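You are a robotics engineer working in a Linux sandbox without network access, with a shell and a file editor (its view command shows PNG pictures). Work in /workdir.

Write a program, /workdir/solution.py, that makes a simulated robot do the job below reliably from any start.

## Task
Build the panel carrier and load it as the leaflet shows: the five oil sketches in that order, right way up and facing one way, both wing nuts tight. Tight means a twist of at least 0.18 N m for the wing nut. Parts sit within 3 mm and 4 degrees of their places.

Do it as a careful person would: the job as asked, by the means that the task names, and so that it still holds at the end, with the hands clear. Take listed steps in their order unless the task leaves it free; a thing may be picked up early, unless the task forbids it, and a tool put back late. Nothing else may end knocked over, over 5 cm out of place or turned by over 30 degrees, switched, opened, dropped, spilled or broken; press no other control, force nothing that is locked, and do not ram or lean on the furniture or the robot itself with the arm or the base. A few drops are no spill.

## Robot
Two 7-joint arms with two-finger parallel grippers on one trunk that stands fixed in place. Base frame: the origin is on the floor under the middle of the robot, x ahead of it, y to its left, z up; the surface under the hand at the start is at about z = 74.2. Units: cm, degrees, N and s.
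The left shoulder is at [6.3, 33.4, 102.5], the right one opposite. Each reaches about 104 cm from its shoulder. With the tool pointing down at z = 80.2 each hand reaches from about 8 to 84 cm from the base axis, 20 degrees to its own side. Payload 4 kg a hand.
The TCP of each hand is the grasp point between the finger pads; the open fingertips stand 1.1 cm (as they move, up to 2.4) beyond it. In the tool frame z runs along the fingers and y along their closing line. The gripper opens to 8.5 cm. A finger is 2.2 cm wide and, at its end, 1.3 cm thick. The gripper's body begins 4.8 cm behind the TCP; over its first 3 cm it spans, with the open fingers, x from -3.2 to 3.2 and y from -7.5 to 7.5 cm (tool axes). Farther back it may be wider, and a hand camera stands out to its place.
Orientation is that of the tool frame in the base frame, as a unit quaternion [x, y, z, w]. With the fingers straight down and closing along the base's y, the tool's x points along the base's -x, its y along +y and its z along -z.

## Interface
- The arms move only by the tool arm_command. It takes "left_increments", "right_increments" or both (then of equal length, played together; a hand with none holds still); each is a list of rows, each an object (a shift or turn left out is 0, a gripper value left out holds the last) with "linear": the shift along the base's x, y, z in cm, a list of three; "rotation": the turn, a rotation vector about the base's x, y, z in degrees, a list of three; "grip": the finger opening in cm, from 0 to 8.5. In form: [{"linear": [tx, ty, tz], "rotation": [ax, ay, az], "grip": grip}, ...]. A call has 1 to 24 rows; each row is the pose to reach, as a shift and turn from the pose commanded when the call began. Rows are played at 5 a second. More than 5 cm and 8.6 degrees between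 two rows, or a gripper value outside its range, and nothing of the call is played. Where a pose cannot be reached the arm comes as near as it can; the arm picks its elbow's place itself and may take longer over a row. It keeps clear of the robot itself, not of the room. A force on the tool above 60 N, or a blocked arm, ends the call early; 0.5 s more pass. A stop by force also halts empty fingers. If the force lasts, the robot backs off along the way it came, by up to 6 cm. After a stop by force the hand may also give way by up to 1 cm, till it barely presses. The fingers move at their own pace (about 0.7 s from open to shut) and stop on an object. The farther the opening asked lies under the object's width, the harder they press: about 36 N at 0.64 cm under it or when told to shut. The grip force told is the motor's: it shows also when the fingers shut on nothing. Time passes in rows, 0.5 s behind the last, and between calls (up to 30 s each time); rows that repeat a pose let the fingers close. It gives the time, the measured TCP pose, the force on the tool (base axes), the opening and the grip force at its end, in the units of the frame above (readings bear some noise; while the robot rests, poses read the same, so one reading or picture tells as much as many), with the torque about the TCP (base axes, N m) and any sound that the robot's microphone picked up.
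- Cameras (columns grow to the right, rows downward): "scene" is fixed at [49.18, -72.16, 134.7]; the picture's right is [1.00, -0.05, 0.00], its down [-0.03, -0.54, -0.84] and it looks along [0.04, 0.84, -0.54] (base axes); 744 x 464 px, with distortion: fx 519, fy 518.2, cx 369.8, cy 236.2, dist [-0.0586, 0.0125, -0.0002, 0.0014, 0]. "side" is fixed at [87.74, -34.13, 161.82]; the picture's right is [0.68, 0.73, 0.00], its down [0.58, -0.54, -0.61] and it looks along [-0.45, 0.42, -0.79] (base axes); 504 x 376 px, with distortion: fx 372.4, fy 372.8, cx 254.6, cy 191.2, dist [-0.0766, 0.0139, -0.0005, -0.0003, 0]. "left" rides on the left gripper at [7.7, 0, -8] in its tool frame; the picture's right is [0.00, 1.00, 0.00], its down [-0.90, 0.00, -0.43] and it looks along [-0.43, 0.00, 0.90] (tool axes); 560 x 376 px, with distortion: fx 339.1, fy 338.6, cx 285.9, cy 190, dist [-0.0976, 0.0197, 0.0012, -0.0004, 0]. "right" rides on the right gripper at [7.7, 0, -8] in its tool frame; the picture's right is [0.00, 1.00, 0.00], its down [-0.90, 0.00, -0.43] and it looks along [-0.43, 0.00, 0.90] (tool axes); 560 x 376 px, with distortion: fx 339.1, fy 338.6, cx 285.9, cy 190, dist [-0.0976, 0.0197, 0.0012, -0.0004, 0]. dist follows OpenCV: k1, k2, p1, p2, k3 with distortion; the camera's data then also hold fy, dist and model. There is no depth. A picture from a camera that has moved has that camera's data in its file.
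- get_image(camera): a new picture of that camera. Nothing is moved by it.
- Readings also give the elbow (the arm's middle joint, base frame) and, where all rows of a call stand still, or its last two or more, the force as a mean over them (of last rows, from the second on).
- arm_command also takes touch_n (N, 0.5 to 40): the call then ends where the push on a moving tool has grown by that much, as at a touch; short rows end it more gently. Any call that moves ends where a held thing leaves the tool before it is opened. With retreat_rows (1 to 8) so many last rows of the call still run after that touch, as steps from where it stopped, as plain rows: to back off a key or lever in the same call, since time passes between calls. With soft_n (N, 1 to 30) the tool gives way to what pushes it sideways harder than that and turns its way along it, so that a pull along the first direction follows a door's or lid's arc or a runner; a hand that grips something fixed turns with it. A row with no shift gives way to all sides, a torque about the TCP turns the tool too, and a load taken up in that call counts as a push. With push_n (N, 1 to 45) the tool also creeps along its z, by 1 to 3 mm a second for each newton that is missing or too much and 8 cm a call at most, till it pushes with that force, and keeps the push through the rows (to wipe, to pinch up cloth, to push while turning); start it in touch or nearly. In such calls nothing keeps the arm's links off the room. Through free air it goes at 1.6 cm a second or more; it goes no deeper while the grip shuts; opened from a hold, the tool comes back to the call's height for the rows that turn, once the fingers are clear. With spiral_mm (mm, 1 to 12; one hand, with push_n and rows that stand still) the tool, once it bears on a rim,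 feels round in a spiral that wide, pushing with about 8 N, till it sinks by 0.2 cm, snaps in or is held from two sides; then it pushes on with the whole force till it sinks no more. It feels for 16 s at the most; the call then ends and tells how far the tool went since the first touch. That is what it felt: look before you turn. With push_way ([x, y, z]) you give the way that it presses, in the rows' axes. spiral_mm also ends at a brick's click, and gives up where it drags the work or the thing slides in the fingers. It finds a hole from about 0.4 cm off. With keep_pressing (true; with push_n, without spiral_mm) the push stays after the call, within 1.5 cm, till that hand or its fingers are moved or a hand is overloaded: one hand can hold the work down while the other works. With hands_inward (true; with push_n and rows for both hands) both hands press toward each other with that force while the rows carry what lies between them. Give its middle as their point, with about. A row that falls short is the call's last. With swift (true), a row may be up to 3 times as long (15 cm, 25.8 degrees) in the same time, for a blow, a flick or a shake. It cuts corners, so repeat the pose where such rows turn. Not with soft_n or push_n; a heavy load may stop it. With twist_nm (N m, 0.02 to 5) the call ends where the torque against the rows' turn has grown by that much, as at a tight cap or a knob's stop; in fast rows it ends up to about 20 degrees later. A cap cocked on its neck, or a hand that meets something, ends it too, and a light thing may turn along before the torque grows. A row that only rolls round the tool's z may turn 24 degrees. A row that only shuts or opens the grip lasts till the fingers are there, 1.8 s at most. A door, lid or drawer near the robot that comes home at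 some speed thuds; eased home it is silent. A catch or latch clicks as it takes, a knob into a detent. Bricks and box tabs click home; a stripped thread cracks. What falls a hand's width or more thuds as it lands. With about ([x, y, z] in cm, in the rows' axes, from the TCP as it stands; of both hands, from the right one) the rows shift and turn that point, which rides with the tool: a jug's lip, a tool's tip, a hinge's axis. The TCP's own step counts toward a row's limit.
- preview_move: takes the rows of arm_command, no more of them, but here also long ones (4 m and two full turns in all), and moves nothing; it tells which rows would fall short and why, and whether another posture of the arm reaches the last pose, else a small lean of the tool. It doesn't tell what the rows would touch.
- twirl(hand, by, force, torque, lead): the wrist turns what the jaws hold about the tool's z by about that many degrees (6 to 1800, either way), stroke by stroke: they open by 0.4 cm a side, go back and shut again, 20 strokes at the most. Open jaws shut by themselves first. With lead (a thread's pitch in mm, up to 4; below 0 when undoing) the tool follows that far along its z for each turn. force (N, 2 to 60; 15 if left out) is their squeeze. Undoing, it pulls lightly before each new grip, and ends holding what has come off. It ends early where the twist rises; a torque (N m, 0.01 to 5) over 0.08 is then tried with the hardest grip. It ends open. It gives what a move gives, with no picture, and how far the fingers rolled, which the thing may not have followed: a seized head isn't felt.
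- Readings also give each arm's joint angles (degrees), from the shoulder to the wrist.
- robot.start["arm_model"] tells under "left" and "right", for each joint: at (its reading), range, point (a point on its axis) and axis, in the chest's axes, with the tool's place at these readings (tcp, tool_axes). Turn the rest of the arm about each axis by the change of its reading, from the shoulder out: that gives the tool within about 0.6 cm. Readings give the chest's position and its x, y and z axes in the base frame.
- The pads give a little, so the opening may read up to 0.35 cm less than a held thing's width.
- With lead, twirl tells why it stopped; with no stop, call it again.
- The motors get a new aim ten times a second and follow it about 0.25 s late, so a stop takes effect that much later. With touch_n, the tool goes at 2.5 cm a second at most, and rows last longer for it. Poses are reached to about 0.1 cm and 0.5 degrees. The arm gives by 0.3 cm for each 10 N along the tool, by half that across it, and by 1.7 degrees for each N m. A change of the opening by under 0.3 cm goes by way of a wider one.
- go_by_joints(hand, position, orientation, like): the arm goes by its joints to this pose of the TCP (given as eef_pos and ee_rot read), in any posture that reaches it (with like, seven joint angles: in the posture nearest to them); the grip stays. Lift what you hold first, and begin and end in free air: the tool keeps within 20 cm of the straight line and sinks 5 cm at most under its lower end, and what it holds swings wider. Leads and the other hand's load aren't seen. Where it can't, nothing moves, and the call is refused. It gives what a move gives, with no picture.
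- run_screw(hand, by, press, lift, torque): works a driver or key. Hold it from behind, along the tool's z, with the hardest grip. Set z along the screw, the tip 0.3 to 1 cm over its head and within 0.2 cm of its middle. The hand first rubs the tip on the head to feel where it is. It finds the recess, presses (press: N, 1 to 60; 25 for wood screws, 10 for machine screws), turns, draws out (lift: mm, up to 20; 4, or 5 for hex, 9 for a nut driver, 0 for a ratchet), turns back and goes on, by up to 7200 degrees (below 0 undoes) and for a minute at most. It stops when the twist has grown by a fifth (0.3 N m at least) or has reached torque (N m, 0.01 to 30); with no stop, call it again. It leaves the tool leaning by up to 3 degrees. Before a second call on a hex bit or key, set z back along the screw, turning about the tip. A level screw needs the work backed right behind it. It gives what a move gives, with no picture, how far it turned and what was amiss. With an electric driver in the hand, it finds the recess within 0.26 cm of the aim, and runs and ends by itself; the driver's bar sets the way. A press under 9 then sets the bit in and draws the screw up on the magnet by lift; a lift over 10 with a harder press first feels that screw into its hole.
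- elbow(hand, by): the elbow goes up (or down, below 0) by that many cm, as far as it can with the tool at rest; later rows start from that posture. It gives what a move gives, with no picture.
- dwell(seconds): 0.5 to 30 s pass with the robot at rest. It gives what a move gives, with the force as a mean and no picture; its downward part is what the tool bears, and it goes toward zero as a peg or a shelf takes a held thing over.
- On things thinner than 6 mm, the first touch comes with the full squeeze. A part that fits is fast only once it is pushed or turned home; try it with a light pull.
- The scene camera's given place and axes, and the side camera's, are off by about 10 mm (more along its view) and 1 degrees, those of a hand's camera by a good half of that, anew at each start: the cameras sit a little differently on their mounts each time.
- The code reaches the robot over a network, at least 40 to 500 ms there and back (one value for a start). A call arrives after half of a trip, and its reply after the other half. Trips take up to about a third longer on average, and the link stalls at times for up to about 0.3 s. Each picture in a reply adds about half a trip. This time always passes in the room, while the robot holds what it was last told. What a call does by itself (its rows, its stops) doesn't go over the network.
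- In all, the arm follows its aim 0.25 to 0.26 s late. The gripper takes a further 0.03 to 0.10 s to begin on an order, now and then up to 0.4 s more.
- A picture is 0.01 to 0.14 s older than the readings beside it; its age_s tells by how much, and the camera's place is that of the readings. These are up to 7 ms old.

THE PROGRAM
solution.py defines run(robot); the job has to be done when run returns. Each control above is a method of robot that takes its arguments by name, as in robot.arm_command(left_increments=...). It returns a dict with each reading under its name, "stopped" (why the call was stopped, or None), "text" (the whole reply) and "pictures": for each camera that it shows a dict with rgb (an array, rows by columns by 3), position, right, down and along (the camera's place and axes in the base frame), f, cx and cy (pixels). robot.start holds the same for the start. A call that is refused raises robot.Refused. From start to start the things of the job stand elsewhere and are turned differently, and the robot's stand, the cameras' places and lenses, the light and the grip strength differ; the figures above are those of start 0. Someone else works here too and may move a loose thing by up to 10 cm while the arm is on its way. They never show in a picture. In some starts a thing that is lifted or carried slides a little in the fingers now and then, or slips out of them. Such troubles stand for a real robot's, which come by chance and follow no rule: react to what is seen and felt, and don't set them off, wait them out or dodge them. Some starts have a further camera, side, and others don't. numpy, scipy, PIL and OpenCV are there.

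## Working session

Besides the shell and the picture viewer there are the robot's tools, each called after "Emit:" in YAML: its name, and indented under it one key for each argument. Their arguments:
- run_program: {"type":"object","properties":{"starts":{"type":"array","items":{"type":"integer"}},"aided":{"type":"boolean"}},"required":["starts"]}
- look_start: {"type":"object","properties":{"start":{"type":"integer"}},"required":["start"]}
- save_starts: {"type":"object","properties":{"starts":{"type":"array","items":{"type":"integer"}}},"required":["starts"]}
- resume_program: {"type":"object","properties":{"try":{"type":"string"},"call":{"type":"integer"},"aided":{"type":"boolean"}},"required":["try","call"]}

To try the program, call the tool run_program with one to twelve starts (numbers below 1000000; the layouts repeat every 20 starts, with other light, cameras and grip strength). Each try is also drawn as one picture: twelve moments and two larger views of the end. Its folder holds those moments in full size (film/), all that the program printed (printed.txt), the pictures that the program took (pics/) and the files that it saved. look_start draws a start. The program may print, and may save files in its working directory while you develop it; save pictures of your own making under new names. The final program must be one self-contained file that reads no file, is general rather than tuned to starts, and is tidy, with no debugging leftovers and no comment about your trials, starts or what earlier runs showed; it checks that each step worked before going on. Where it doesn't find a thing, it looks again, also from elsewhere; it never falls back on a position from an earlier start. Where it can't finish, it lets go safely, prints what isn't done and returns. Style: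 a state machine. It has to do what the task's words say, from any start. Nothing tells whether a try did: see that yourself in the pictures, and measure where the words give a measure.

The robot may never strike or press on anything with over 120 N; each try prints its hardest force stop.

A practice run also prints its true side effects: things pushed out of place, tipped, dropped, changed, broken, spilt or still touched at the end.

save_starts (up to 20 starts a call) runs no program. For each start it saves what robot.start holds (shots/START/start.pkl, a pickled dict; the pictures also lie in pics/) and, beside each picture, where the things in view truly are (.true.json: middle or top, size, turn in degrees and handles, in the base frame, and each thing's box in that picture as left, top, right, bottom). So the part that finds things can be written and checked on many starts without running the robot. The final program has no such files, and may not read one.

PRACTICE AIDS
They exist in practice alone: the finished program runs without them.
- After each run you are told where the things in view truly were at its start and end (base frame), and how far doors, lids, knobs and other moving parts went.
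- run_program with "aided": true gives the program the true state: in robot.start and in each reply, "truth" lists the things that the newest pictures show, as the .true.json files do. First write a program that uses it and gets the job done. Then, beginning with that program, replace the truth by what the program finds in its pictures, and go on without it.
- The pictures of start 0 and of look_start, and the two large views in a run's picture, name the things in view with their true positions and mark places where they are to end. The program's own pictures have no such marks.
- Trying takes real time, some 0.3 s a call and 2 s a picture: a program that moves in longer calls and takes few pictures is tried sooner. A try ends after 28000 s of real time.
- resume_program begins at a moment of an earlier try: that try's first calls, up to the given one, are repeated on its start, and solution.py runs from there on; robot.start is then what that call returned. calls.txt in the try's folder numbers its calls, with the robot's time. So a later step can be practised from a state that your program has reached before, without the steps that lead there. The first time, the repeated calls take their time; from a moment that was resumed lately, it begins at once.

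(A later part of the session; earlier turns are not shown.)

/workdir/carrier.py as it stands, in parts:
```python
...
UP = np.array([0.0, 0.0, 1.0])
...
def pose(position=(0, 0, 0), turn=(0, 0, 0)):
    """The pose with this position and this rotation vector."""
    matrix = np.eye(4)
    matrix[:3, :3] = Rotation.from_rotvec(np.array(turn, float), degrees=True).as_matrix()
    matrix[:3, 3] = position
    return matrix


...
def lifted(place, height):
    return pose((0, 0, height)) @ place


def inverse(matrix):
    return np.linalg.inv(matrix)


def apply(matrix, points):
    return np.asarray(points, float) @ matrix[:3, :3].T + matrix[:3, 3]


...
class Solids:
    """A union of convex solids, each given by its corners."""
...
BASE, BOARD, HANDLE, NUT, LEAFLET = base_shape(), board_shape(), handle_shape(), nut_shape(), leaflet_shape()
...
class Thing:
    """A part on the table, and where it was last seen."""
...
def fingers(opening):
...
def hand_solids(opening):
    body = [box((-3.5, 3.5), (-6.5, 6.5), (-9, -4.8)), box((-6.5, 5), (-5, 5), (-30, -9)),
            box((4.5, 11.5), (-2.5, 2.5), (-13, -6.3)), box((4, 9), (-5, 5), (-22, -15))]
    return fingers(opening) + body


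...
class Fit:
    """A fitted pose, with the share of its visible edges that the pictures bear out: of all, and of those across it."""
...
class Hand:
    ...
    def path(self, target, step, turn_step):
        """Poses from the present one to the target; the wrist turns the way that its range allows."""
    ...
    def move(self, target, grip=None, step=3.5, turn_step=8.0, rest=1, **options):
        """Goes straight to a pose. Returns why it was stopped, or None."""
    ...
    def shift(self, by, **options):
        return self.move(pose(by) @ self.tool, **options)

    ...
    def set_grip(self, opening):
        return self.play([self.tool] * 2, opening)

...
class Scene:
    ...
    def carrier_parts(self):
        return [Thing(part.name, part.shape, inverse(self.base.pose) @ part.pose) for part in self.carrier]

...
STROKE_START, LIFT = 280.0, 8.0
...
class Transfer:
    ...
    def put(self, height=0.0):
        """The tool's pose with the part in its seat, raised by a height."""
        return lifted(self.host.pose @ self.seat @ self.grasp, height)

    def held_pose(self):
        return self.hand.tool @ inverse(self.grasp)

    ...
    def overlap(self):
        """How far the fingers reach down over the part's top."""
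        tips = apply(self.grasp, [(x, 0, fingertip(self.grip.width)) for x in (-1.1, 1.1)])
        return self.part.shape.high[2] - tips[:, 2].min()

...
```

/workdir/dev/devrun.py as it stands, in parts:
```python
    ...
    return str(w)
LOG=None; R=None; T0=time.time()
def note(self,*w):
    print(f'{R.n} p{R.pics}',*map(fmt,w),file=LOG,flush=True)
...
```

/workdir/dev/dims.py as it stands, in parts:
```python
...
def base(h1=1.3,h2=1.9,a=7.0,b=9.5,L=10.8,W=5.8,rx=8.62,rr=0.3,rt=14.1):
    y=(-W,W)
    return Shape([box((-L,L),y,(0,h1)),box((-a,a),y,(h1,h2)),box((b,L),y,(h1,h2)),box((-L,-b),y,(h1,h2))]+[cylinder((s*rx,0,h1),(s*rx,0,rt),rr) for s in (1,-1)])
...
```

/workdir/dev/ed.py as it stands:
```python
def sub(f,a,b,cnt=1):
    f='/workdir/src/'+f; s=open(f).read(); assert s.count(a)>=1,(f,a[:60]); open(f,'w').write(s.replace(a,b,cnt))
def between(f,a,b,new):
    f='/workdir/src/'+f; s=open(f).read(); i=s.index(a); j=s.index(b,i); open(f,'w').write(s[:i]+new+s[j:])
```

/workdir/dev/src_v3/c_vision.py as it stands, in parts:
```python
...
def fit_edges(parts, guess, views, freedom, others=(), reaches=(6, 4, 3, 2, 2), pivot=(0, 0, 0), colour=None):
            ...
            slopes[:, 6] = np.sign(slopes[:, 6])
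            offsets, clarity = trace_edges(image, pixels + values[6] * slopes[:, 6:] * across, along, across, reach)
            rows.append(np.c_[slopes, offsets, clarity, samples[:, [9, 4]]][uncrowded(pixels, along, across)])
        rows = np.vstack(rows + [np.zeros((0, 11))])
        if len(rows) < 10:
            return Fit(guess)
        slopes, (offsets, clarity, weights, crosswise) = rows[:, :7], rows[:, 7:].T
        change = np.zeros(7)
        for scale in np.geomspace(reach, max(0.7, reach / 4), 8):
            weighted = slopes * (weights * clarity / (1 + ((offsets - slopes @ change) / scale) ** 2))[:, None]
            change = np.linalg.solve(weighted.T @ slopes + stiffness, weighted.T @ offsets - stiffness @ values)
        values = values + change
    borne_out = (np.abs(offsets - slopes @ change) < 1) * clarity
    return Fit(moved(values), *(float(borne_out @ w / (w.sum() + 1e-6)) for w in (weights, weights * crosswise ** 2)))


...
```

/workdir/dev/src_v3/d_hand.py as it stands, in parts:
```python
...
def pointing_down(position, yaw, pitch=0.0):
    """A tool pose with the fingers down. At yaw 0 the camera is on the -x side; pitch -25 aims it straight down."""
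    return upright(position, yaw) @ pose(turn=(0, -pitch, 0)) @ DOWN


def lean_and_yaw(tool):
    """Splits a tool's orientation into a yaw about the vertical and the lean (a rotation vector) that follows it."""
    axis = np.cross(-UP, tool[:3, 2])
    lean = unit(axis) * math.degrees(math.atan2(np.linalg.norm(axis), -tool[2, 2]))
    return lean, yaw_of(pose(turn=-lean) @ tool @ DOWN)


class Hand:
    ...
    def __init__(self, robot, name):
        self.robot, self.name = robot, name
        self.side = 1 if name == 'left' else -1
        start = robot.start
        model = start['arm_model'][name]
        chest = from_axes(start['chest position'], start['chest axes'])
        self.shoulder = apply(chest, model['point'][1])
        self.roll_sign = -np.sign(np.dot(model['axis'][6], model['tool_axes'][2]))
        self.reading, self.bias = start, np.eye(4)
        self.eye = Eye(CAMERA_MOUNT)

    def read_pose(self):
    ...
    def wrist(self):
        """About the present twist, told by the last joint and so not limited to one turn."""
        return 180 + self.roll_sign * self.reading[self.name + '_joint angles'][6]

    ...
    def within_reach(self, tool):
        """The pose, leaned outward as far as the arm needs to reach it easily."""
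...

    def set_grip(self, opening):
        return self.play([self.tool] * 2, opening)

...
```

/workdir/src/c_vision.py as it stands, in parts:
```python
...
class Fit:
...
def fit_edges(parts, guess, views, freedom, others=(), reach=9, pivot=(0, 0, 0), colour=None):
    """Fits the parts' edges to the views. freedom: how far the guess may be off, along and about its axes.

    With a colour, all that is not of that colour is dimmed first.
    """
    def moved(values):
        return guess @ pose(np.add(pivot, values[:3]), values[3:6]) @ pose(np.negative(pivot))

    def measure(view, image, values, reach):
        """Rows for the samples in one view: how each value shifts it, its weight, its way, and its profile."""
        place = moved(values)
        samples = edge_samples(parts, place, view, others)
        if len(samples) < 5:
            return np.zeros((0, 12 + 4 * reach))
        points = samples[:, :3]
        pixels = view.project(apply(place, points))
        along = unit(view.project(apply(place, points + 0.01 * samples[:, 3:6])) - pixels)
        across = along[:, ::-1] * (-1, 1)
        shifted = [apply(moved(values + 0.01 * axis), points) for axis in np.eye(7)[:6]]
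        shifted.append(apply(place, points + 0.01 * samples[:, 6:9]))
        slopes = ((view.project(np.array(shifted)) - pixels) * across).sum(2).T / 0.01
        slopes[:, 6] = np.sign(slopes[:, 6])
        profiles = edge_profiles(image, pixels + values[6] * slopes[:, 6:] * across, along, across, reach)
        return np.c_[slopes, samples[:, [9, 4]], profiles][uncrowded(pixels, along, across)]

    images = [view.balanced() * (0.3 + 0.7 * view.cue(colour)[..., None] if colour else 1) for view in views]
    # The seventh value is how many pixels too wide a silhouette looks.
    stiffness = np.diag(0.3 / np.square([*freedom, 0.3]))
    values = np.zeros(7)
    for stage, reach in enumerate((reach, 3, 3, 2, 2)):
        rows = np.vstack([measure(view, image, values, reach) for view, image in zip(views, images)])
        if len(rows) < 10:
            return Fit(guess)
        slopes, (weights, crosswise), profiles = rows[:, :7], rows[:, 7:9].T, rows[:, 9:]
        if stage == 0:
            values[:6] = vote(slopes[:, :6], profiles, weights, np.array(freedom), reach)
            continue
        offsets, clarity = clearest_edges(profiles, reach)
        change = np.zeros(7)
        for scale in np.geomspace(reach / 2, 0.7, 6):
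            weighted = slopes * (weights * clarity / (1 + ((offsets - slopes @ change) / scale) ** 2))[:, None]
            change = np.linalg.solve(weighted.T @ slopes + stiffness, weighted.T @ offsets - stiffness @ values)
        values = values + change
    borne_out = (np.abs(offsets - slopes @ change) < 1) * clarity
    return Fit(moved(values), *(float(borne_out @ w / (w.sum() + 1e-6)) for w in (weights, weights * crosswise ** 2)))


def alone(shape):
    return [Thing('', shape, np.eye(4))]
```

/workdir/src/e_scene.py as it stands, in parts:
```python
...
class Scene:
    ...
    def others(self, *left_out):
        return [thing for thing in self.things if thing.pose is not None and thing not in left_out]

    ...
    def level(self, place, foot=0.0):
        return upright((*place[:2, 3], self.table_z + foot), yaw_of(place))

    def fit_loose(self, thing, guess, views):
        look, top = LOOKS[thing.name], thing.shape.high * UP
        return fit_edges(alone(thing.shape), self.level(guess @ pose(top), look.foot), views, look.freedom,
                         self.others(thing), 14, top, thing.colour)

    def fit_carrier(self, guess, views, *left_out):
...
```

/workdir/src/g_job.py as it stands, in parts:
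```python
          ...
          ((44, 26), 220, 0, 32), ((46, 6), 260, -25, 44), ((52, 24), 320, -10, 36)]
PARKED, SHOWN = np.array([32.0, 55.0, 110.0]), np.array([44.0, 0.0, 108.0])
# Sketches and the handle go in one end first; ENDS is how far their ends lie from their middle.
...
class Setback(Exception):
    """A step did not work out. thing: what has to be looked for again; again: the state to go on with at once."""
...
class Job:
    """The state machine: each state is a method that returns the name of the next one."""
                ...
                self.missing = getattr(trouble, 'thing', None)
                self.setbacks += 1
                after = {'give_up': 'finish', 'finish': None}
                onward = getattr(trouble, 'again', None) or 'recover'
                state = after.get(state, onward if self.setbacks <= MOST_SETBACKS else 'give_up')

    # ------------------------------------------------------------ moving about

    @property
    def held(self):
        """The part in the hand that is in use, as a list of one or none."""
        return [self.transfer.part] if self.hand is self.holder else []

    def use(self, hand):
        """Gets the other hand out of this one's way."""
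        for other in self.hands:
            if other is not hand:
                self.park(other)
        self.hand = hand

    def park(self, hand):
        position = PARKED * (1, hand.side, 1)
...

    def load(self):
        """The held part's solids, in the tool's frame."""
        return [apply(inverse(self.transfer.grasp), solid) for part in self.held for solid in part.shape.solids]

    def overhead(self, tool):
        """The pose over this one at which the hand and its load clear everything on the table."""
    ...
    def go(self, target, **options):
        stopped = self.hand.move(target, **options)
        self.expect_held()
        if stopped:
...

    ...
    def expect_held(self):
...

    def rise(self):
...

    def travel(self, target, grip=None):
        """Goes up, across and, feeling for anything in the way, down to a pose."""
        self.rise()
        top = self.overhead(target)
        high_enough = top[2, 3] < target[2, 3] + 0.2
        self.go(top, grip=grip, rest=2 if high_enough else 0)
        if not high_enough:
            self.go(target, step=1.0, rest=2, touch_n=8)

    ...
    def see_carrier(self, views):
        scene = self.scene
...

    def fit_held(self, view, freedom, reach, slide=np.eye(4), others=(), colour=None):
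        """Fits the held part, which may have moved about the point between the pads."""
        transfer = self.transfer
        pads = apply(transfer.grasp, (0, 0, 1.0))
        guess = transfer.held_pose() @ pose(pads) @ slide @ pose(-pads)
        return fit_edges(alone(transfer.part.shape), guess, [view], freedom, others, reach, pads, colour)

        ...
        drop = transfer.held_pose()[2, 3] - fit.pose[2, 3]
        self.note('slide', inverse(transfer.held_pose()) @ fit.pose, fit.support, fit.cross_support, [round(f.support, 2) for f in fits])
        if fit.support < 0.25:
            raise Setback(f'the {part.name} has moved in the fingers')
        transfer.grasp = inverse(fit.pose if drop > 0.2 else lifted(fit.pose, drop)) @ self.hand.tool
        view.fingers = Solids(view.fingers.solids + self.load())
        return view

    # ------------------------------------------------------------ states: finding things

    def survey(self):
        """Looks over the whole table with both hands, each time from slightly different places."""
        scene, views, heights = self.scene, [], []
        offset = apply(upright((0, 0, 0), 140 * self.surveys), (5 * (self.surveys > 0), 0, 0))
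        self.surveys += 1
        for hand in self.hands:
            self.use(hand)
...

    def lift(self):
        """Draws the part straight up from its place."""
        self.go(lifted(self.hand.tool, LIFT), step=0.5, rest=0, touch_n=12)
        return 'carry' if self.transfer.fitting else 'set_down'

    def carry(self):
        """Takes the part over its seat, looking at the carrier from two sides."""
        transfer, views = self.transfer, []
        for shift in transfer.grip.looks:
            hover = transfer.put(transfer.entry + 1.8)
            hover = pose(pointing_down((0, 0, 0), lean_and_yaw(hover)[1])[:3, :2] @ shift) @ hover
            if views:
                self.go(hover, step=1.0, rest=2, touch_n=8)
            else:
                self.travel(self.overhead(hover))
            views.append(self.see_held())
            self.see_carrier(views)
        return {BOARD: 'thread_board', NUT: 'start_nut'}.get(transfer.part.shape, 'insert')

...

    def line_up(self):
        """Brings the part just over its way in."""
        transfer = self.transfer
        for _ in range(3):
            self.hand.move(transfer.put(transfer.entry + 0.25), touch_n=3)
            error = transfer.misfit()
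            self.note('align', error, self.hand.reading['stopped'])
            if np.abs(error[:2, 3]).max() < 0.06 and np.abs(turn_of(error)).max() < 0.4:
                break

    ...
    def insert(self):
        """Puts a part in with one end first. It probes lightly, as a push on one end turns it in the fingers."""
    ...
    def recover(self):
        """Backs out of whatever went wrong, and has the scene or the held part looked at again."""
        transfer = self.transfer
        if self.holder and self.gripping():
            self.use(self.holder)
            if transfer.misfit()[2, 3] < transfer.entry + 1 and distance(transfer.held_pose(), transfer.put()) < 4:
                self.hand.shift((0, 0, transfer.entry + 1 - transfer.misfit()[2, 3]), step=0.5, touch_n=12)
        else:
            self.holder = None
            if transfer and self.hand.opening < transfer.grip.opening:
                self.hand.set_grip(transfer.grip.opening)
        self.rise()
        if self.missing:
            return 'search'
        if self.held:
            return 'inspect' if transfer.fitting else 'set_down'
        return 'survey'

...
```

View /workdir/view/a.png

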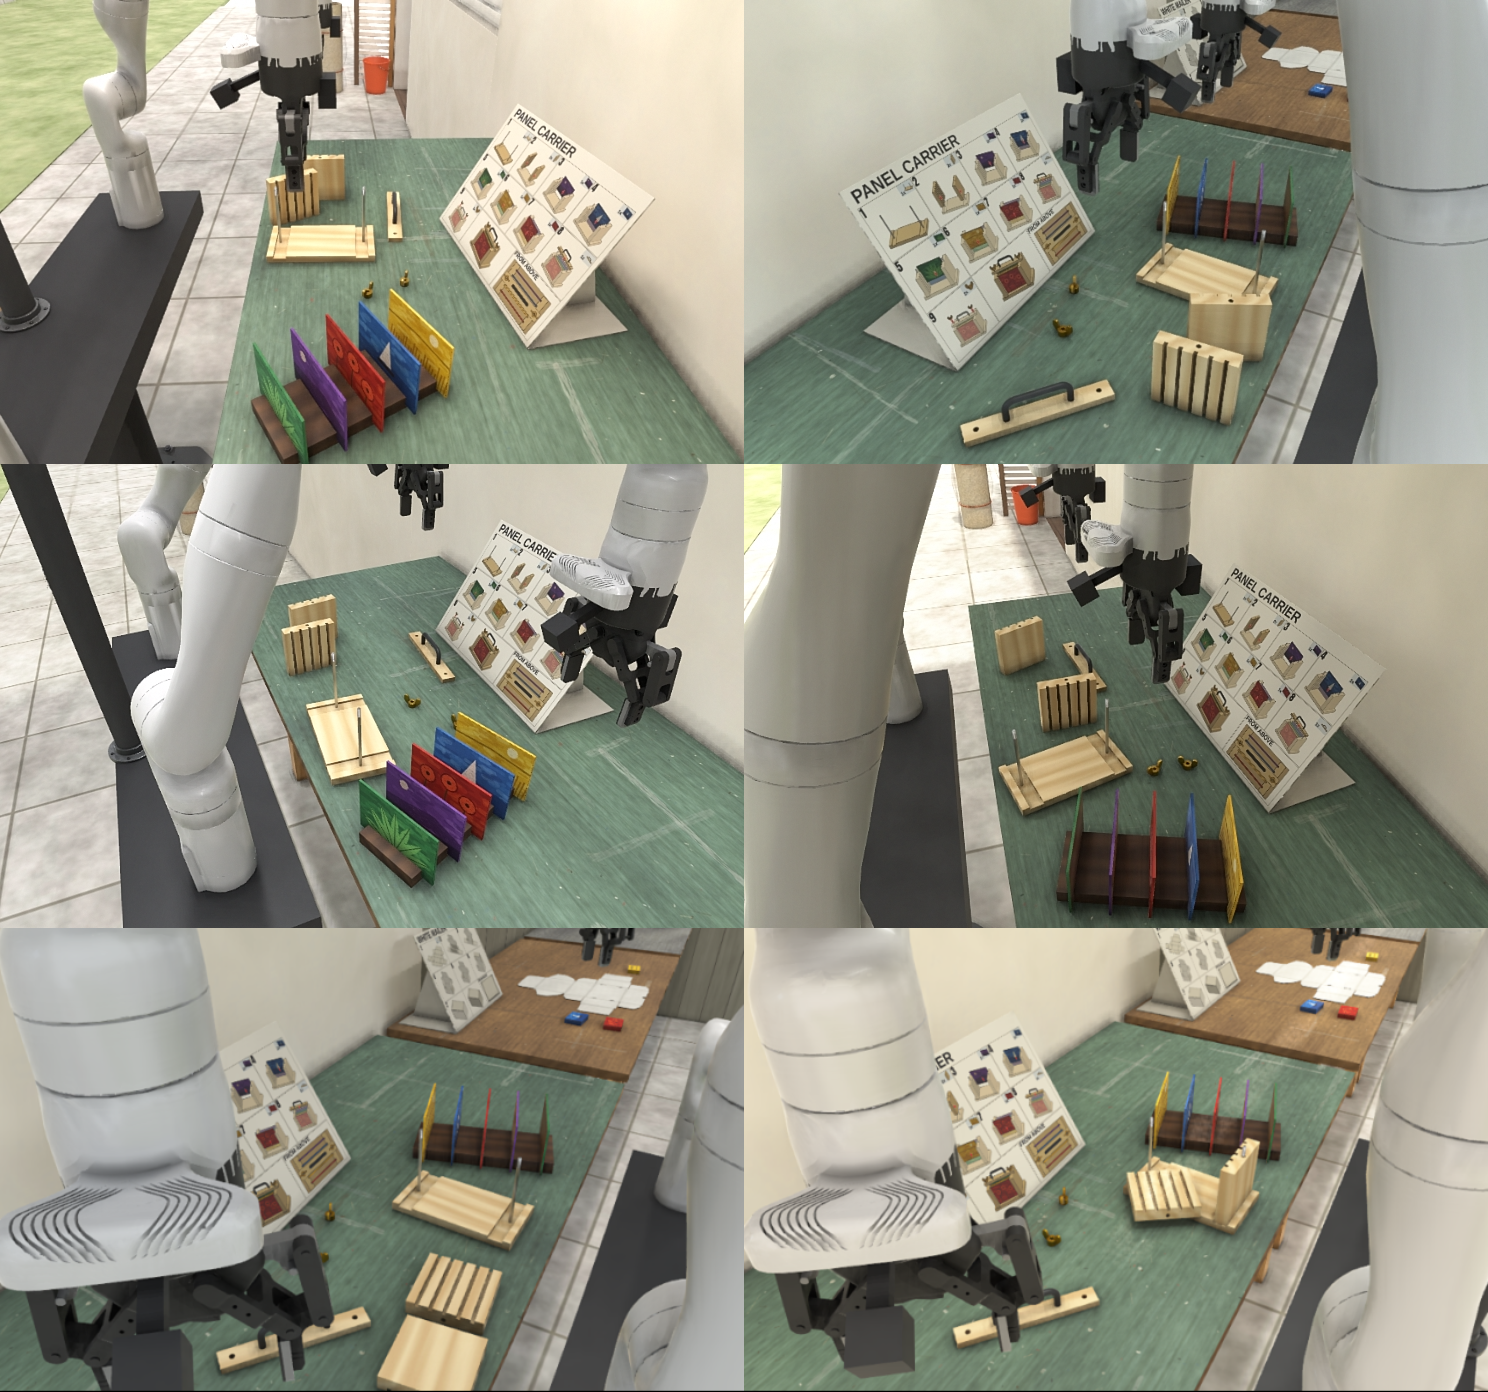

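```bash
cd /workdir; grep -h -A3 "FELL SHORT" runs/02[2-7]*/log.txt | grep "FELL" | cut -c1-330 | head -8; python - <<'E'
import sys; sys.path.insert(0,'dev')
from ed import *
sub('e_scene.py','''        return fit_edges(alone(thing.shape), self.level(guess @ pose(top), look.foot), views, look.freedom,
                         self.others(thing), 14, top, thing.colour)
''','''        fit = fit_edges(alone(thing.shape), self.level(guess, look.foot), views, look.freedom, self.others(thing), 14,
                        top, thing.colour)
        return Fit(self.level(fit.pose @ pose(top), look.foot), fit.support, fit.cross_support)
''')
between('g_job.py','    def lift(self):','    def carry(self):','''    def lift(self):
        """Draws the part straight up from its place, unless something else comes up with it."""
        transfer, hand, start = self.transfer, self.hand, self.hand.tool
        caught = hand.shift(LIFT * UP, step=0.5, rest=0, touch_n=4 if transfer.part.shape is BOARD else 2.5)
        self.note('lifted', caught, hand.force, hand.reading[hand.name + '_grasp_force'])
        self.expect_held()
        if caught:
            hand.move(start, step=0.5, touch_n=8)
            hand.set_grip(transfer.grip.opening)
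            raise Setback(f'the {transfer.part.name} is caught', transfer.part)
        return 'carry' if transfer.fitting else 'set_down'

''')
E
sh dev/build.sh; cd dev; python slide3.py 027_start5 027_start21 2>&1 | tail -22; python find4.py 0 2 6 8 11 2>&1 | cut -c1-420
```

```text
557 p111 FELL SHORT [36.89 3.72 107.47 | -153.5 -65.3 -34.0] [40.24 10.45 105.71 | -139.5 -100.6 -26.0] 55.76 270.06 [175.5, -38.3, 93.0, 90.4, 50.4, 101.5, -154.0] gles: [-59.7, 4.8, -20.9, 92.0, 1.8, 83.6, 89.7]
576 p119 FELL SHORT [41.17 -3.98 107.47 | -156.7 -59.5 -34.7] [48.78 10.49 103.15 | -119.8 -126.3 -15.9] 62.22 268.39 [175.3, -50.1, 94.1, 76.5, 57.0, 105.0, -164.2] les: [-25.5, 3.3, 16.3, 93.4, -0.7, 83.2, -87.4]
595 p127 FELL SHORT [43.75 4.38 107.47 | -149.5 -72.0 -33.2] [47.17 11.86 105.35 | -133.6 -107.2 -24.5] 59.33 269.05 [175.5, -45.5, 94.2, 80.7, 57.6, 106.5, -151.3] es: [-96.9, 12.5, -69.0, 90.8, 11.9, 85.1, 78.1]
614 p135 FELL SHORT [35.50 -0.65 107.47 | -157.5 -57.9 -34.9] [40.68 9.34 104.45 | -135.8 -109.2 -21.2] 57.40 269.56 [175.3, -43.5, 88.9, 89.7, 52.7, 102.4, -162.5] gles: [-38.6, 3.6, 1.7, 92.6, -0.1, 83.8, -89.0]
633 p143 FELL SHORT [45.49 -1.27 107.47 | -153.0 -66.3 -33.9] [52.01 11.89 103.46 | -119.6 -125.8 -17.2] 63.18 268.19 [175.3, -54.1, 90.9, 71.6, 63.3, 109.8, -160.7] 2.5, 24.5, -90.3, 90.8, 24.4, 89.5, 62.7]
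652 p151 FELL SHORT [38.43 4.64 107.47 | -151.9 -68.1 -33.7] [41.36 10.83 105.89 | -139.8 -99.5 -26.7] 56.13 269.94 [175.5, -41.1, 90.6, 89.1, 53.4, 104.5, -153.9] gles: [-31.6, 3.4, 9.3, 93.0, -0.6, 83.3, -88.1]
671 p159 FELL SHORT [39.33 -3.86 107.47 | -157.5 -57.9 -34.9] [46.35 9.71 103.26 | -125.1 -121.5 -16.9] 61.17 268.61 [175.4, -48.2, 93.1, 80.8, 55.5, 103.5, -163.9] gles: [-85.7, 8.0, -52.2, 91.1, 6.8, 84.0, 84.2]
690 p167 FELL SHORT [45.04 3.29 107.47 | -149.8 -71.5 -33.2] [49.09 12.04 104.91 | -130.5 -112.1 -23.2] 60.62 268.74 [175.2, -48.0, 93.3, 78.0, 60.0, 107.4, -153.1] les: [-26.7, 3.2, 14.7, 93.1, -0.7, 83.5, -87.8]
start5 boa x-0.00 y0.02 z-0.02(0.1) 0.91/0.90 | x0.05 y-0.02 z-2.39(-2.2) 0.86/0.87 | x0.02 y0.01 z0.03(-2.2) 0.90/0.97
start5 boa x-0.00 y-0.01 z0.01(0.1) 0.80/0.68 | x-0.01 y0.01 z0.04(-0.0) 0.84/0.67 | x-0.01 y-0.00 z0.05(0.1) 0.89/0.90
start5 pur x0.01 y-0.01 z-0.00(-0.0) 0.70/0.57 | x0.02 y-0.06 z-0.75(-0.1) 0.87/0.65 | x0.01 y0.00 z-0.03(0.0) 0.72/0.67
start5 blu x0.00 y-0.03 z-0.00(0.0) 0.89/0.49 | x0.01 y-0.03 z-0.27(0.0) 0.81/0.39 | x0.01 y-0.01 z-0.18(0.0) 0.85/0.74
start5 gre x0.10 y-0.08 z-0.00(-0.0) 0.58/0.03 | x-0.02 y-0.07 z-1.19(0.0) 0.76/0.58 | x0.00 y-0.01 z-0.09(-0.0) 0.73/0.48
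start5 yel x0.01 y-0.01 z-0.00(0.0) 0.87/0.57 | x0.01 y0.01 z-0.64(-1.0) 0.71/0.50 | x0.00 y-0.03 z-1.33(-1.6) 0.88/0.51
start5 red x0.01 y-0.02 z-0.00(-0.0) 0.91/0.67 | x0.01 y-0.03 z-0.42(-0.0) 0.88/0.64 | x0.01 y-0.01 z-0.10(-0.0) 0.90/0.72
start5 han x-0.00 y-0.00 z-0.01(0.2) 0.59/0.35 | x0.01 y-0.03 z-0.04(0.2) 0.67/0.51 | x0.01 y0.00 z-0.02(0.2) 0.61/0.35
start5 nut x-0.00 y0.02 z-0.00(0.1) 0.32/0.06 | x0.00 y0.02 z0.10(0.1) 0.60/0.32 | x0.00 y-0.01 z0.27(0.0) 0.41/0.36
start5 nut x0.00 y0.01 z0.00(0.1) 0.45/0.09 | x-0.00 y0.01 z-0.10(0.0) 0.69/0.45 | x0.00 y0.00 z-0.11(0.1) 0.68/0.43
start21 boa x0.00 y0.07 z0.00(0.0) 0.85/0.95 | x-0.00 y0.00 z0.01(-0.0) 0.77/0.97 | x0.00 y0.01 z-0.00(0.0) 0.84/0.96
start21 boa x-0.00 y-0.05 z-0.01(0.0) 0.78/0.76 | x0.00 y0.01 z-0.02(-0.1) 0.69/0.99 | x0.00 y-0.01 z-0.02(-0.0) 0.80/1.00
start21 pur x0.00 y0.02 z-0.00(-0.0) 0.56/0.31 | x0.01 y0.03 z-0.02(0.0) 0.74/0.74 | x0.01 y0.00 z-0.04(-0.0) 0.77/0.57
start21 blu x0.00 y0.04 z-0.00(0.0) 0.84/0.84 | x0.01 y0.04 z-1.15(-0.6) 0.62/0.46 | x0.01 y0.01 z0.01(-0.7) 0.55/0.34
start21 gre x0.01 y0.04 z-0.00(-0.0) 0.67/0.34 | x0.01 y0.03 z-0.06(-0.0) 0.65/0.52 | x0.01 y-0.05 z-0.42(0.0) 0.59/0.50
start21 yel x0.00 y0.04 z-0.00(-0.0) 0.86/0.91 | x0.01 y0.03 z-0.03(-0.0) 0.92/0.98 | x-0.01 y-0.00 z-0.02(-0.1) 0.94/0.95
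start21 red x0.01 y0.02 z-0.00(-0.0) 0.77/0.53 | x0.01 y0.04 z-1.27(-0.7) 0.70/0.61 | x0.01 y-0.01 z-0.01(-0.7) 0.73/0.58
start21 han x0.00 y0.06 z-0.01(0.1) 0.63/0.36 | x-0.00 y0.04 z-0.07(0.1) 0.64/0.40 | x-0.00 y-0.02 z-0.11(0.2) 0.62/0.36
start21 nut x-0.00 y0.00 z-0.00(-0.0) 0.47/0.17 | x0.00 y0.01 z-0.01(-0.0) 0.59/0.34 | x0.00 y0.01 z-0.00(0.0) 0.68/0.46
start21 nut x-0.01 y0.02 z-0.00(0.1) 0.32/0.17 | x0.00 y0.02 z0.15(-0.1) 0.28/0.28 | x-0.00 y0.00 z0.12(-0.1) 0.32/0.37
0 32 bas 0.74 0.1,-0.1,-0 | boa 0.82 0.0,-0.1,0 | boa 0.80 -0.0,0.0,-0 | han 0.71 0.1,0.0,-0 | lea 0.86  | red 0.90 0.1,0.0,0 | yel 0.72 0.1,0.0,0 | gre 0.70 0.0,-0.1,0 | blu 0.91 0.1,-0.1,0 | pur 0.71 0.1,-0.1,0 | nut 0.83 -0.1,-0.1,0 | nut 0.76 0.1,0.0,-1
2 32 bas 0.85 -0.0,0.1,0 | boa 0.84 -0.1,0.1,-0 | boa 0.76 0.0,-0.0,1 | han 0.81 0.0,0.1,-0 | lea 0.81 0.1,-0.0,-0 | red 0.64 -0.0,0.1,0 | yel 0.90 -0.0,0.0,0 | gre 0.61 -0.0,0.0,0 | blu 0.85 -0.0,0.0,0 | pur 0.67 -0.1,0.1,1 | nut 0.81 -0.0,0.1,0 | nut 0.74 -0.1,0.0,-1
6 30 bas 0.73 -0.0,-0.1,-0 | boa 0.80 -0.1,-0.0,0 | boa 0.73 0.0,0.0,0 | han 0.74 -0.1,-0.1,0 | lea 0.82 -0.1,-0.1,-0 | red 0.58 -0.0,-0.1,-0 | yel 0.57 0.0,0.0,-0 | gre 0.46 -0.1,-0.1,-0 | blu 0.71 -0.1,-0.1,-0 | pur 0.56 -0.0,-0.1,-0 | nut 0.75 0.1,0.1,1 | nut 0.72 -0.1,-0.1,1
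8 29 bas 0.79 0.0,-0.0,-0 | boa 0.82 0.0,-0.0,-0 | boa 0.80 -0.0,0.1,0 | han 0.75 -0.1,-0.0,-0 | lea 0.85  | red 0.77 0.1,0.0,0 | yel 0.77 0.0,0.1,0 | gre 0.68 0.0,0.0,0 | blu 0.87 0.1,0.1,0 | pur 0.67 0.1,-0.0,0 | nut 0.71 -0.1,-0.0,0 | nut 0.71 -0.0,0.1,0
Traceback (most recent call last):
  File "/workdir/dev/find4.py", line 6, in <module>
    sc.search_carrier(V); un=sc.search_loose(sc.loose(),V); t1=time.time()-t0
                             ~~~~~~~~~~~~~~~^^^^^^^^^^^^^^
  File "/workdir/carrier.py", line 949, in search_loose
    thing.pose = self.search(thing, views, rough[thing] if thing.colour else self.guesses(thing, views, region))
                 ~~~~~~~~~~~^^^^^^^^^^^^^^^^^^^^^^^^^^^^^^^^^^^^^^^^^^^^^^^^^^^^^^^^^^^^^^^^^^^^^^^^^^^^^^^^^^^^
  File "/workdir/carrier.py", line 907, in search
    fit = self.fit_loose(thing, place, best_views(views, thing.shape, place))
  File "/workdir/carrier.py", line 886, in fit_loose
    fit = fit_edges(alone(thing.shape), self.level(guess, look.foot), views, look.freedom, self.others(thing), 14,
  File "/workdir/carrier.py", line 624, in fit_edges
    rows = np.vstack([measure(view, image, values, reach) for view, image in zip(views, images)])
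ValueError: need at least one array to concatenate
```

```bash
cd /workdir; python - <<'E'
import sys; sys.path.insert(0,'dev')
from ed import *
sub('c_vision.py','''    for stage, reach in enumerate((reach, 3, 3, 2, 2)):
        rows = np.vstack([measure(view, image, values, reach) for view, image in zip(views, images)])
        if len(rows) < 10:
            return Fit(guess)
''','''    for reach in (reach, 4, 3, 2, 2):
        rows = [row for view, image in zip(views, images) for row in measure(view, image, values, reach)]
        if len(rows) < 10:
            return Fit(guess)
        rows = np.array(rows)
''')
sub('c_vision.py','''            return np.zeros((0, 12 + 4 * reach))''','''            return []''')
sub('c_vision.py','if stage == 0:','if reach > 6:')
sub('c_vision.py','np.geomspace(reach / 2, 0.7, 6)','np.geomspace(reach, max(0.7, reach / 4), 8)')
sub('c_vision.py','''    With a colour, all that''','''    reach: how many pixels from the guess edges are sought. With a colour, all that''')
E
sh dev/build.sh; cd dev; python slide3.py 027_start5 027_start21 027_start13 2>&1 | grep -v -E "boa|nut|han"; python pickfit.py | tail -1; sh log.sh 027_start5 120 | grep -E " (held|slide) " | sed -n 7,21p
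```

```text
start5 pur x0.01 y-0.02 z-0.00(-0.0) 0.67/0.60 | x0.02 y-0.06 z-0.77(-0.1) 0.86/0.65 | x0.01 y0.00 z-0.02(0.0) 0.72/0.67
start5 blu x0.00 y-0.03 z-0.00(0.0) 0.89/0.49 | x0.01 y-0.03 z-0.28(0.0) 0.82/0.39 | x0.01 y-0.01 z-0.18(0.0) 0.87/0.74
start5 gre x0.02 y-0.05 z-0.00(-0.0) 0.71/0.12 | x0.02 y-0.06 z-0.99(0.0) 0.72/0.54 | x0.01 y-0.01 z0.01(-0.0) 0.74/0.50
start5 yel x0.01 y-0.01 z-0.00(0.0) 0.87/0.57 | x0.04 y-0.04 z-1.92(-1.0) 0.78/0.56 | x-0.00 y0.01 z-0.35(-1.6) 0.85/0.51
start5 red x0.01 y-0.02 z-0.00(-0.0) 0.90/0.66 | x0.01 y-0.03 z-0.42(-0.0) 0.88/0.64 | x0.01 y-0.01 z-0.07(-0.0) 0.89/0.72
start21 pur x0.01 y0.02 z-0.00(-0.0) 0.57/0.36 | x0.01 y0.03 z-0.04(0.0) 0.73/0.75 | x0.02 y0.00 z-0.05(-0.0) 0.76/0.60
start21 blu x0.00 y0.04 z-0.00(0.0) 0.84/0.84 | x0.01 y0.04 z-1.11(-0.6) 0.62/0.46 | x0.01 y0.01 z-0.00(-0.7) 0.56/0.34
start21 gre x0.01 y0.04 z-0.00(-0.0) 0.67/0.34 | x0.02 y0.04 z-0.17(-0.0) 0.69/0.57 | x0.01 y-0.05 z-0.48(0.0) 0.60/0.54
start21 yel x0.00 y0.05 z-0.00(-0.0) 0.86/0.91 | x0.01 y0.04 z-0.03(-0.0) 0.94/0.98 | x-0.01 y-0.00 z-0.02(-0.1) 0.93/0.95
start21 red x0.01 y0.02 z-0.00(-0.0) 0.78/0.59 | x0.01 y0.04 z-1.25(-0.7) 0.69/0.55 | x0.01 y-0.01 z-0.02(-0.7) 0.73/0.59
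start13 pur x0.00 y-0.02 z-0.00(-0.0) 0.92/0.69 | x0.01 y0.00 z-0.17(-0.0) 0.87/0.64 | x0.01 y0.01 z-0.14(0.0) 0.86/0.54
start13 blu x0.00 y0.02 z-0.00(-0.0) 0.94/0.78 | x0.01 y0.01 z-0.40(-0.0) 0.80/0.49 | x0.01 y0.00 z0.21(-0.0) 0.84/0.50
start13 gre x0.05 y-0.03 z-0.00(0.0) 0.78/0.11 | x-0.00 y0.01 z-0.11(0.1) 0.88/0.50 | x0.02 y-0.06 z-0.78(-0.0) 0.56/0.14
start13 yel x0.02 y0.00 z0.00(0.0) 0.89/0.66 | x0.00 y0.02 z-0.10(0.0) 0.86/0.52 | x-0.01 y-0.00 z0.00(0.1) 0.89/0.62
start13 red x0.01 y0.03 z0.00(-0.0) 0.88/0.53 | x-0.00 y0.00 z-0.09(-0.0) 0.87/0.56 | x0.00 y0.01 z-0.16(0.0) 0.85/0.52
[0.04 0.07 0.   0.2  0.8 ] [0.08 0.15 0.   0.41 0.94] 0.6088925743912689 37.7606520652771
74 p26 slide [-0.01 0 0.05 | 0 0 0.0] 0.89 0.90 [0.89, 0.89, 0.38, 0.29, 0.28, 0.26, 0.25, 0.25, 0.25]
118 p41 held [0.02 -0.02 0 | -0.1 0 0.0] 0.67 0.59
122 p42 slide [0.02 -0.05 -0.60 | 0 0 0] 0.86 0.48 [0.77, 0.8, 0.82, 0.82, 0.84, 0.85, 0.86, 0.84, 0.65]
124 p43 slide [0.01 0 0.00 | 0 0 -0.1] 0.74 0.64 [0.74, 0.73, 0.74, 0.74, 0.75, 0.76, 0.75]
176 p59 held [0.02 -0.03 0 | -0.2 0 0.1] 0.90 0.49
180 p60 slide [0.00 -0.03 -0.20 | 0 0 0] 0.83 0.31 [0.83, 0.82, 0.82, 0.83, 0.84, 0.83, 0.81, 0.69, 0.61]
182 p61 slide [0.01 0 -0.13 | 0 0 0] 0.85 0.62 [0.85, 0.85, 0.83, 0.85, 0.85, 0.86, 0.85, 0.86, 0.7]
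201 p65 held [0.03 -0.04 0 | -0.2 0 0.1] 0.70 0.13
205 p66 slide [0 -0.04 -0.52 | 0 0 0] 0.69 0.56 [0.69, 0.73, 0.75, 0.75, 0.75, 0.75, 0.75, 0.74, 0.71]
207 p67 slide [0.01 -0.01 -0.14 | 0 0 0.0] 0.73 0.38 [0.73, 0.73, 0.72, 0.73, 0.74, 0.73, 0.71, 0.72]
226 p71 held [0.07 0 0 | -0.1 0 0.1] 0.86 0.57
230 p72 slide [0 0.02 -0.47 | 0 0 0.1] 0.74 0.50 [0.74, 0.76, 0.71, 0.74, 0.67, 0.72, 0.73, 0.71, 0.71]
232 p73 slide [0.00 -0.03 -1.37 | 0 0 0] 0.88 0.51 [0.83, 0.83, 0.84, 0.88, 0.87, 0.85, 0.83, 0.84]
251 p77 held [0.03 -0.02 0 | -0.1 0 0.1] 0.90 0.67
255 p78 slide [0 -0.03 -0.35 | 0 0 0] 0.90 0.63 [0.9, 0.89, 0.89, 0.89, 0.9, 0.89, 0.88, 0.87, 0.65]
```

```bash
cd /workdir; python - <<'E'
import sys; sys.path.insert(0,'dev')
from ed import *
sub('d_hand.py','''        self.reading, self.bias = start, np.eye(4)
''','''        self.reading, self.bias = start, np.eye(4)
        self.easy_angles = self.angles
''')
sub('d_hand.py','''    @property
    def wrist(self):''','''    @property
    def angles(self):
        return list(self.reading[self.name + '_joint angles'])

    @property
    def wrist(self):''')
sub('d_hand.py',"self.reading[self.name + '_joint angles'][6]","self.angles[6]")
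sub('d_hand.py','''    def set_grip(self''','''    def unwind(self):
        """Goes back to an easy posture, a little higher, if the shoulder's joints have wound near their ends."""
        if max(abs(angle) for angle in self.angles[:5:2]) > 140:
            tool = self.within_reach(lifted(self.tool, 6))
            self.reading = self.robot.go_by_joints(
                hand=self.name, position=tool[:3, 3].tolist(), like=self.easy_angles[:6] + self.angles[6:],
                orientation=Rotation.from_matrix(tool[:3, :3]).as_quat().tolist())

    def set_grip(self''')
sub('g_job.py',"PARKED, SHOWN = np.array([32.0, 55.0, 110.0]), np.array([44.0, 0.0, 108.0])","PARKED, WATCHED = np.array([34.0, 55.0, 110.0]), np.array([48.0, 0.0, 0.0])")
between('g_job.py','    def use(self, hand):','    def load(self):','''    def other(self, hand):
        return self.hands[hand is self.hands[0]]

    def use(self, hand):
        """Gets the other hand out of this one's way."""
        self.park(self.other(hand))
        self.hand = hand

    def park(self, hand):
        """Takes a hand to its side of the table, from where its camera overlooks the work."""
        position = PARKED * (1, hand.side, 1)
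        if np.linalg.norm(hand.tool[:3, 3] - position) > 3:
            self.hand, (x, y, _) = hand, WATCHED - position
            self.travel(pointing_down(position, math.degrees(math.atan2(y, x)), 52))

''')
sub('g_job.py','''        self.rise()
        top = self.overhead(target)
''','''        self.rise()
        if not self.held:
            self.hand.unwind()
        top = self.overhead(target)
''')
between('g_job.py','    def fit_held(self','    # ------------------------------------------------------------ states: finding','''    def fit_held(self, views, freedom, reach, slide=np.eye(4), others=()):
        """Fits the held part, which may have moved about the point between the pads."""
        transfer = self.transfer
        pads = apply(transfer.grasp, (0, 0, 1.0))
        guess = transfer.held_pose() @ pose(pads) @ slide @ pose(-pads)
        return fit_edges(alone(transfer.part.shape), guess, views, freedom, others, reach, pads, transfer.part.colour)

    def measure_held(self):
        """Measures where along its length the part is held."""
        transfer = self.transfer
        fit = self.fit_held([self.hand.view()], (0.1, 0.1, 0.01, 0.1, 0.05, 0.1), 9)
        change = inverse(transfer.held_pose()) @ fit.pose
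        self.note('held', change, fit.support, fit.cross_support)
        transfer.grasp = pose((-change[0, 3], 0, 0)) @ transfer.grasp

    def side_view(self):
        """A picture by the parked hand, set true on the carrier."""
        scene, hand = self.scene, self.hand
        view = self.other(hand).view()
        view.fingers = Solids(view.fingers.solids + [apply(inverse(view.tool) @ hand.tool, solid)
                                                     for solid in hand_solids(hand.opening)])
        held = Thing('held', self.transfer.part.shape, self.transfer.held_pose())
        fit = fit_edges(scene.carrier_parts(), scene.base.pose, [view], (0.1, 0.1, 0.1, 0.01, 0.01, 0.01),
                        [held] + scene.others(*scene.carrier, *self.held), 4)
        self.note('side', inverse(scene.base.pose) @ fit.pose, fit.support)
        view.told = scene.base.pose @ inverse(fit.pose) @ view.told
        return view

    def see_held(self, views):
        """Follows how the part has slid down or turned in the fingers."""
        transfer, part = self.transfer, self.transfer.part
        freedom = (0.05, 0.05, 0.3, 1.0 if part.shape is HANDLE else 0.03, 0.05 if part.shape is NUT else 1.0, 0.1)
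        drops, others = np.arange(0, max(0.1, transfer.overlap() - 0.3), 0.4), self.scene.others(part)
        for pitches in ((0,), (0, -5, 5, -10, 10, -16, 16)):
            fits = [self.fit_held(views, freedom, 6, pose(-drop * UP, (0, pitch, 0)), others)
                    for pitch in pitches for drop in drops]
            fit = max(fits, key=lambda fit: fit.support + fit.cross_support / 2 + 0.05 * (fit is fits[0]))
            self.note('slide', inverse(transfer.held_pose()) @ fit.pose, fit.support, fit.cross_support, [round(f.support, 2) for f in fits[:9]])
            if fit.support > 0.5 or part.shape is NUT:
                break
        if fit.support < 0.25:
            raise Setback(f'the {part.name} has moved in the fingers')
        drop = transfer.held_pose()[2, 3] - fit.pose[2, 3]
        transfer.grasp = inverse(fit.pose if drop > 0.15 else lifted(fit.pose, drop)) @ self.hand.tool

''')
between('g_job.py','    def carry(self):','    def line_up(self):','''    def carry(self):
        """Takes the part over its seat, looking at it and at the carrier from two places."""
        transfer, views = self.transfer, []
        for shift in transfer.grip.looks:
            hover = transfer.put(transfer.entry + 2.2)
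            hover = pose(pointing_down((0, 0, 0), lean_and_yaw(hover)[1])[:3, :2] @ shift) @ hover
            if views:
                self.go(hover, step=1.0, rest=2, touch_n=8)
            else:
                self.travel(self.overhead(hover))
            views.append(self.look_at_held())
            self.see_carrier(views)
        return {BOARD: 'thread_board', NUT: 'start_nut'}.get(transfer.part.shape, 'insert')

''')
sub('g_job.py','''    # ------------------------------------------------------------ states: finding''','''    def look_at_held(self):
        """Measures the held part with both cameras. Returns the holding hand's picture."""
        view = self.hand.view()
        self.see_held([view] if self.transfer.part.shape is NUT else [view, self.side_view()])
        view.fingers = Solids(view.fingers.solids + self.load())
        return view

    # ------------------------------------------------------------ states: finding''')
sub('g_job.py',"                self.see_held()\n","                self.look_at_held()\n")
sub('g_job.py',"return 'inspect' if transfer.fitting","return 'carry' if transfer.fitting")
s=open('dev/devrun.py').read()
s=s.replace("""    try:
        if hook""","""    _s=C.Job.survey
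    def survey(self):
        if self.surveys>=SURVEYS: print('dev stop'); return None
        return _s(self)
    C.Job.survey=survey
    try:
        if hook""").replace("LOG=None;","SURVEYS=2; LOG=None;")
open('dev/devrun.py','w').write(s)
E
sh dev/usedev.sh; cd dev; timeout 200 python -u mock.py 0.06 5 11 | tail -5; sed -n 1,30p slide2.py; cat ins.py
```

```text
carry: the yellow left the fingers
check: the carrier is not where it was
pick: the red is not where it was
The carrier is built and loaded, and both nuts are tight.
11 361 {'survey': 1, 'choose': 16, 'pick': 15, 'lift': 13, 'carry': 11, 'thread_board': 2, 'seat': 8, 'release': 9, 'check': 8, 'recover': 6, 'search': 6, 'insert': 6, 'start_nut': 2, 'straddle': 4, 'stroke': 12, 'set_down': 1, 'finish': 1}
from lv import *
import re
N={'board':'end board','handle':'handle','nut':'wing nut'}
for tag in sys.argv[1:]:
    P=hp(tag); T={p:t for n,p,t in map(json.loads,open(rd(tag)+'/truth.jsonl'))}
    L=open(rd(tag)+'/log.txt').read().split('\n'); cur=None; out=[]
    for l in L:
        m=re.match(r'(\d+) p(\d+) (.*)',l)
        if not m: continue
        call,p,txt=int(m[1]),int(m[2]),m[3]
        if txt.startswith('== lift'):
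            job=load(f'{rd(tag)}/s{call:04d}_lift.pkl')[0]; t=job.transfer; cur=p; out.append([t.part.name[:3]])
        elif re.match('== (release|straddle|search|survey)',txt): cur=None
        elif cur is not None and p>cur and p in T:
            cur=p
            if t.hand.name not in P[p].split('/')[-1]: continue
            e=view(P[p],job,1).tool@inverse(t.grasp); c=apply(e,t.part.shape.high/2*UP)
            o=[np.array(x['centre'])-c for x in T[p] if N.get(t.part.name,t.part.name) in x['name']]
            if o: d=min(o,key=np.linalg.norm); out[-1].append(f'{d[2]:.1f}' if np.linalg.norm(d)<4 else 'X')
    print(tag,' | '.join(' '.join(o) for o in out).replace('-0.0','0').replace('0.0','0'))
import sys,re,glob
for d in sorted(glob.glob(f'/workdir/runs/{sys.argv[1]}_start*'),key=lambda d:int(d.split('start')[1])):
    out=[];state=None;name=None;g=0
    for l in open(d+'/log.txt'):
        w=l.split()
        if len(w)<4: continue
        if w[2]=='transfer': name=w[3]
        if w[2]=='gripped': g=w[4]
        if w[2]=='==':
            state=w[3]
            if state=='insert': out.append([name[:2],[]])
        if w[2]=='lower' and state=='insert':
            m=re.search(r'\[([^|]*)\|([^\]]*)\]',l); v=[float(x) for x in (m[1]+m[2]).split()]
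            out[-1][1].append(v)
    print(d.split('_')[-1],g,' '.join(f"{n}{len(v)}"+(f"({v[0][0]:.2f},{v[0][1]:.2f},{v[0][5]:.1f})" if len(v)>1 else '') for n,v in out))
```

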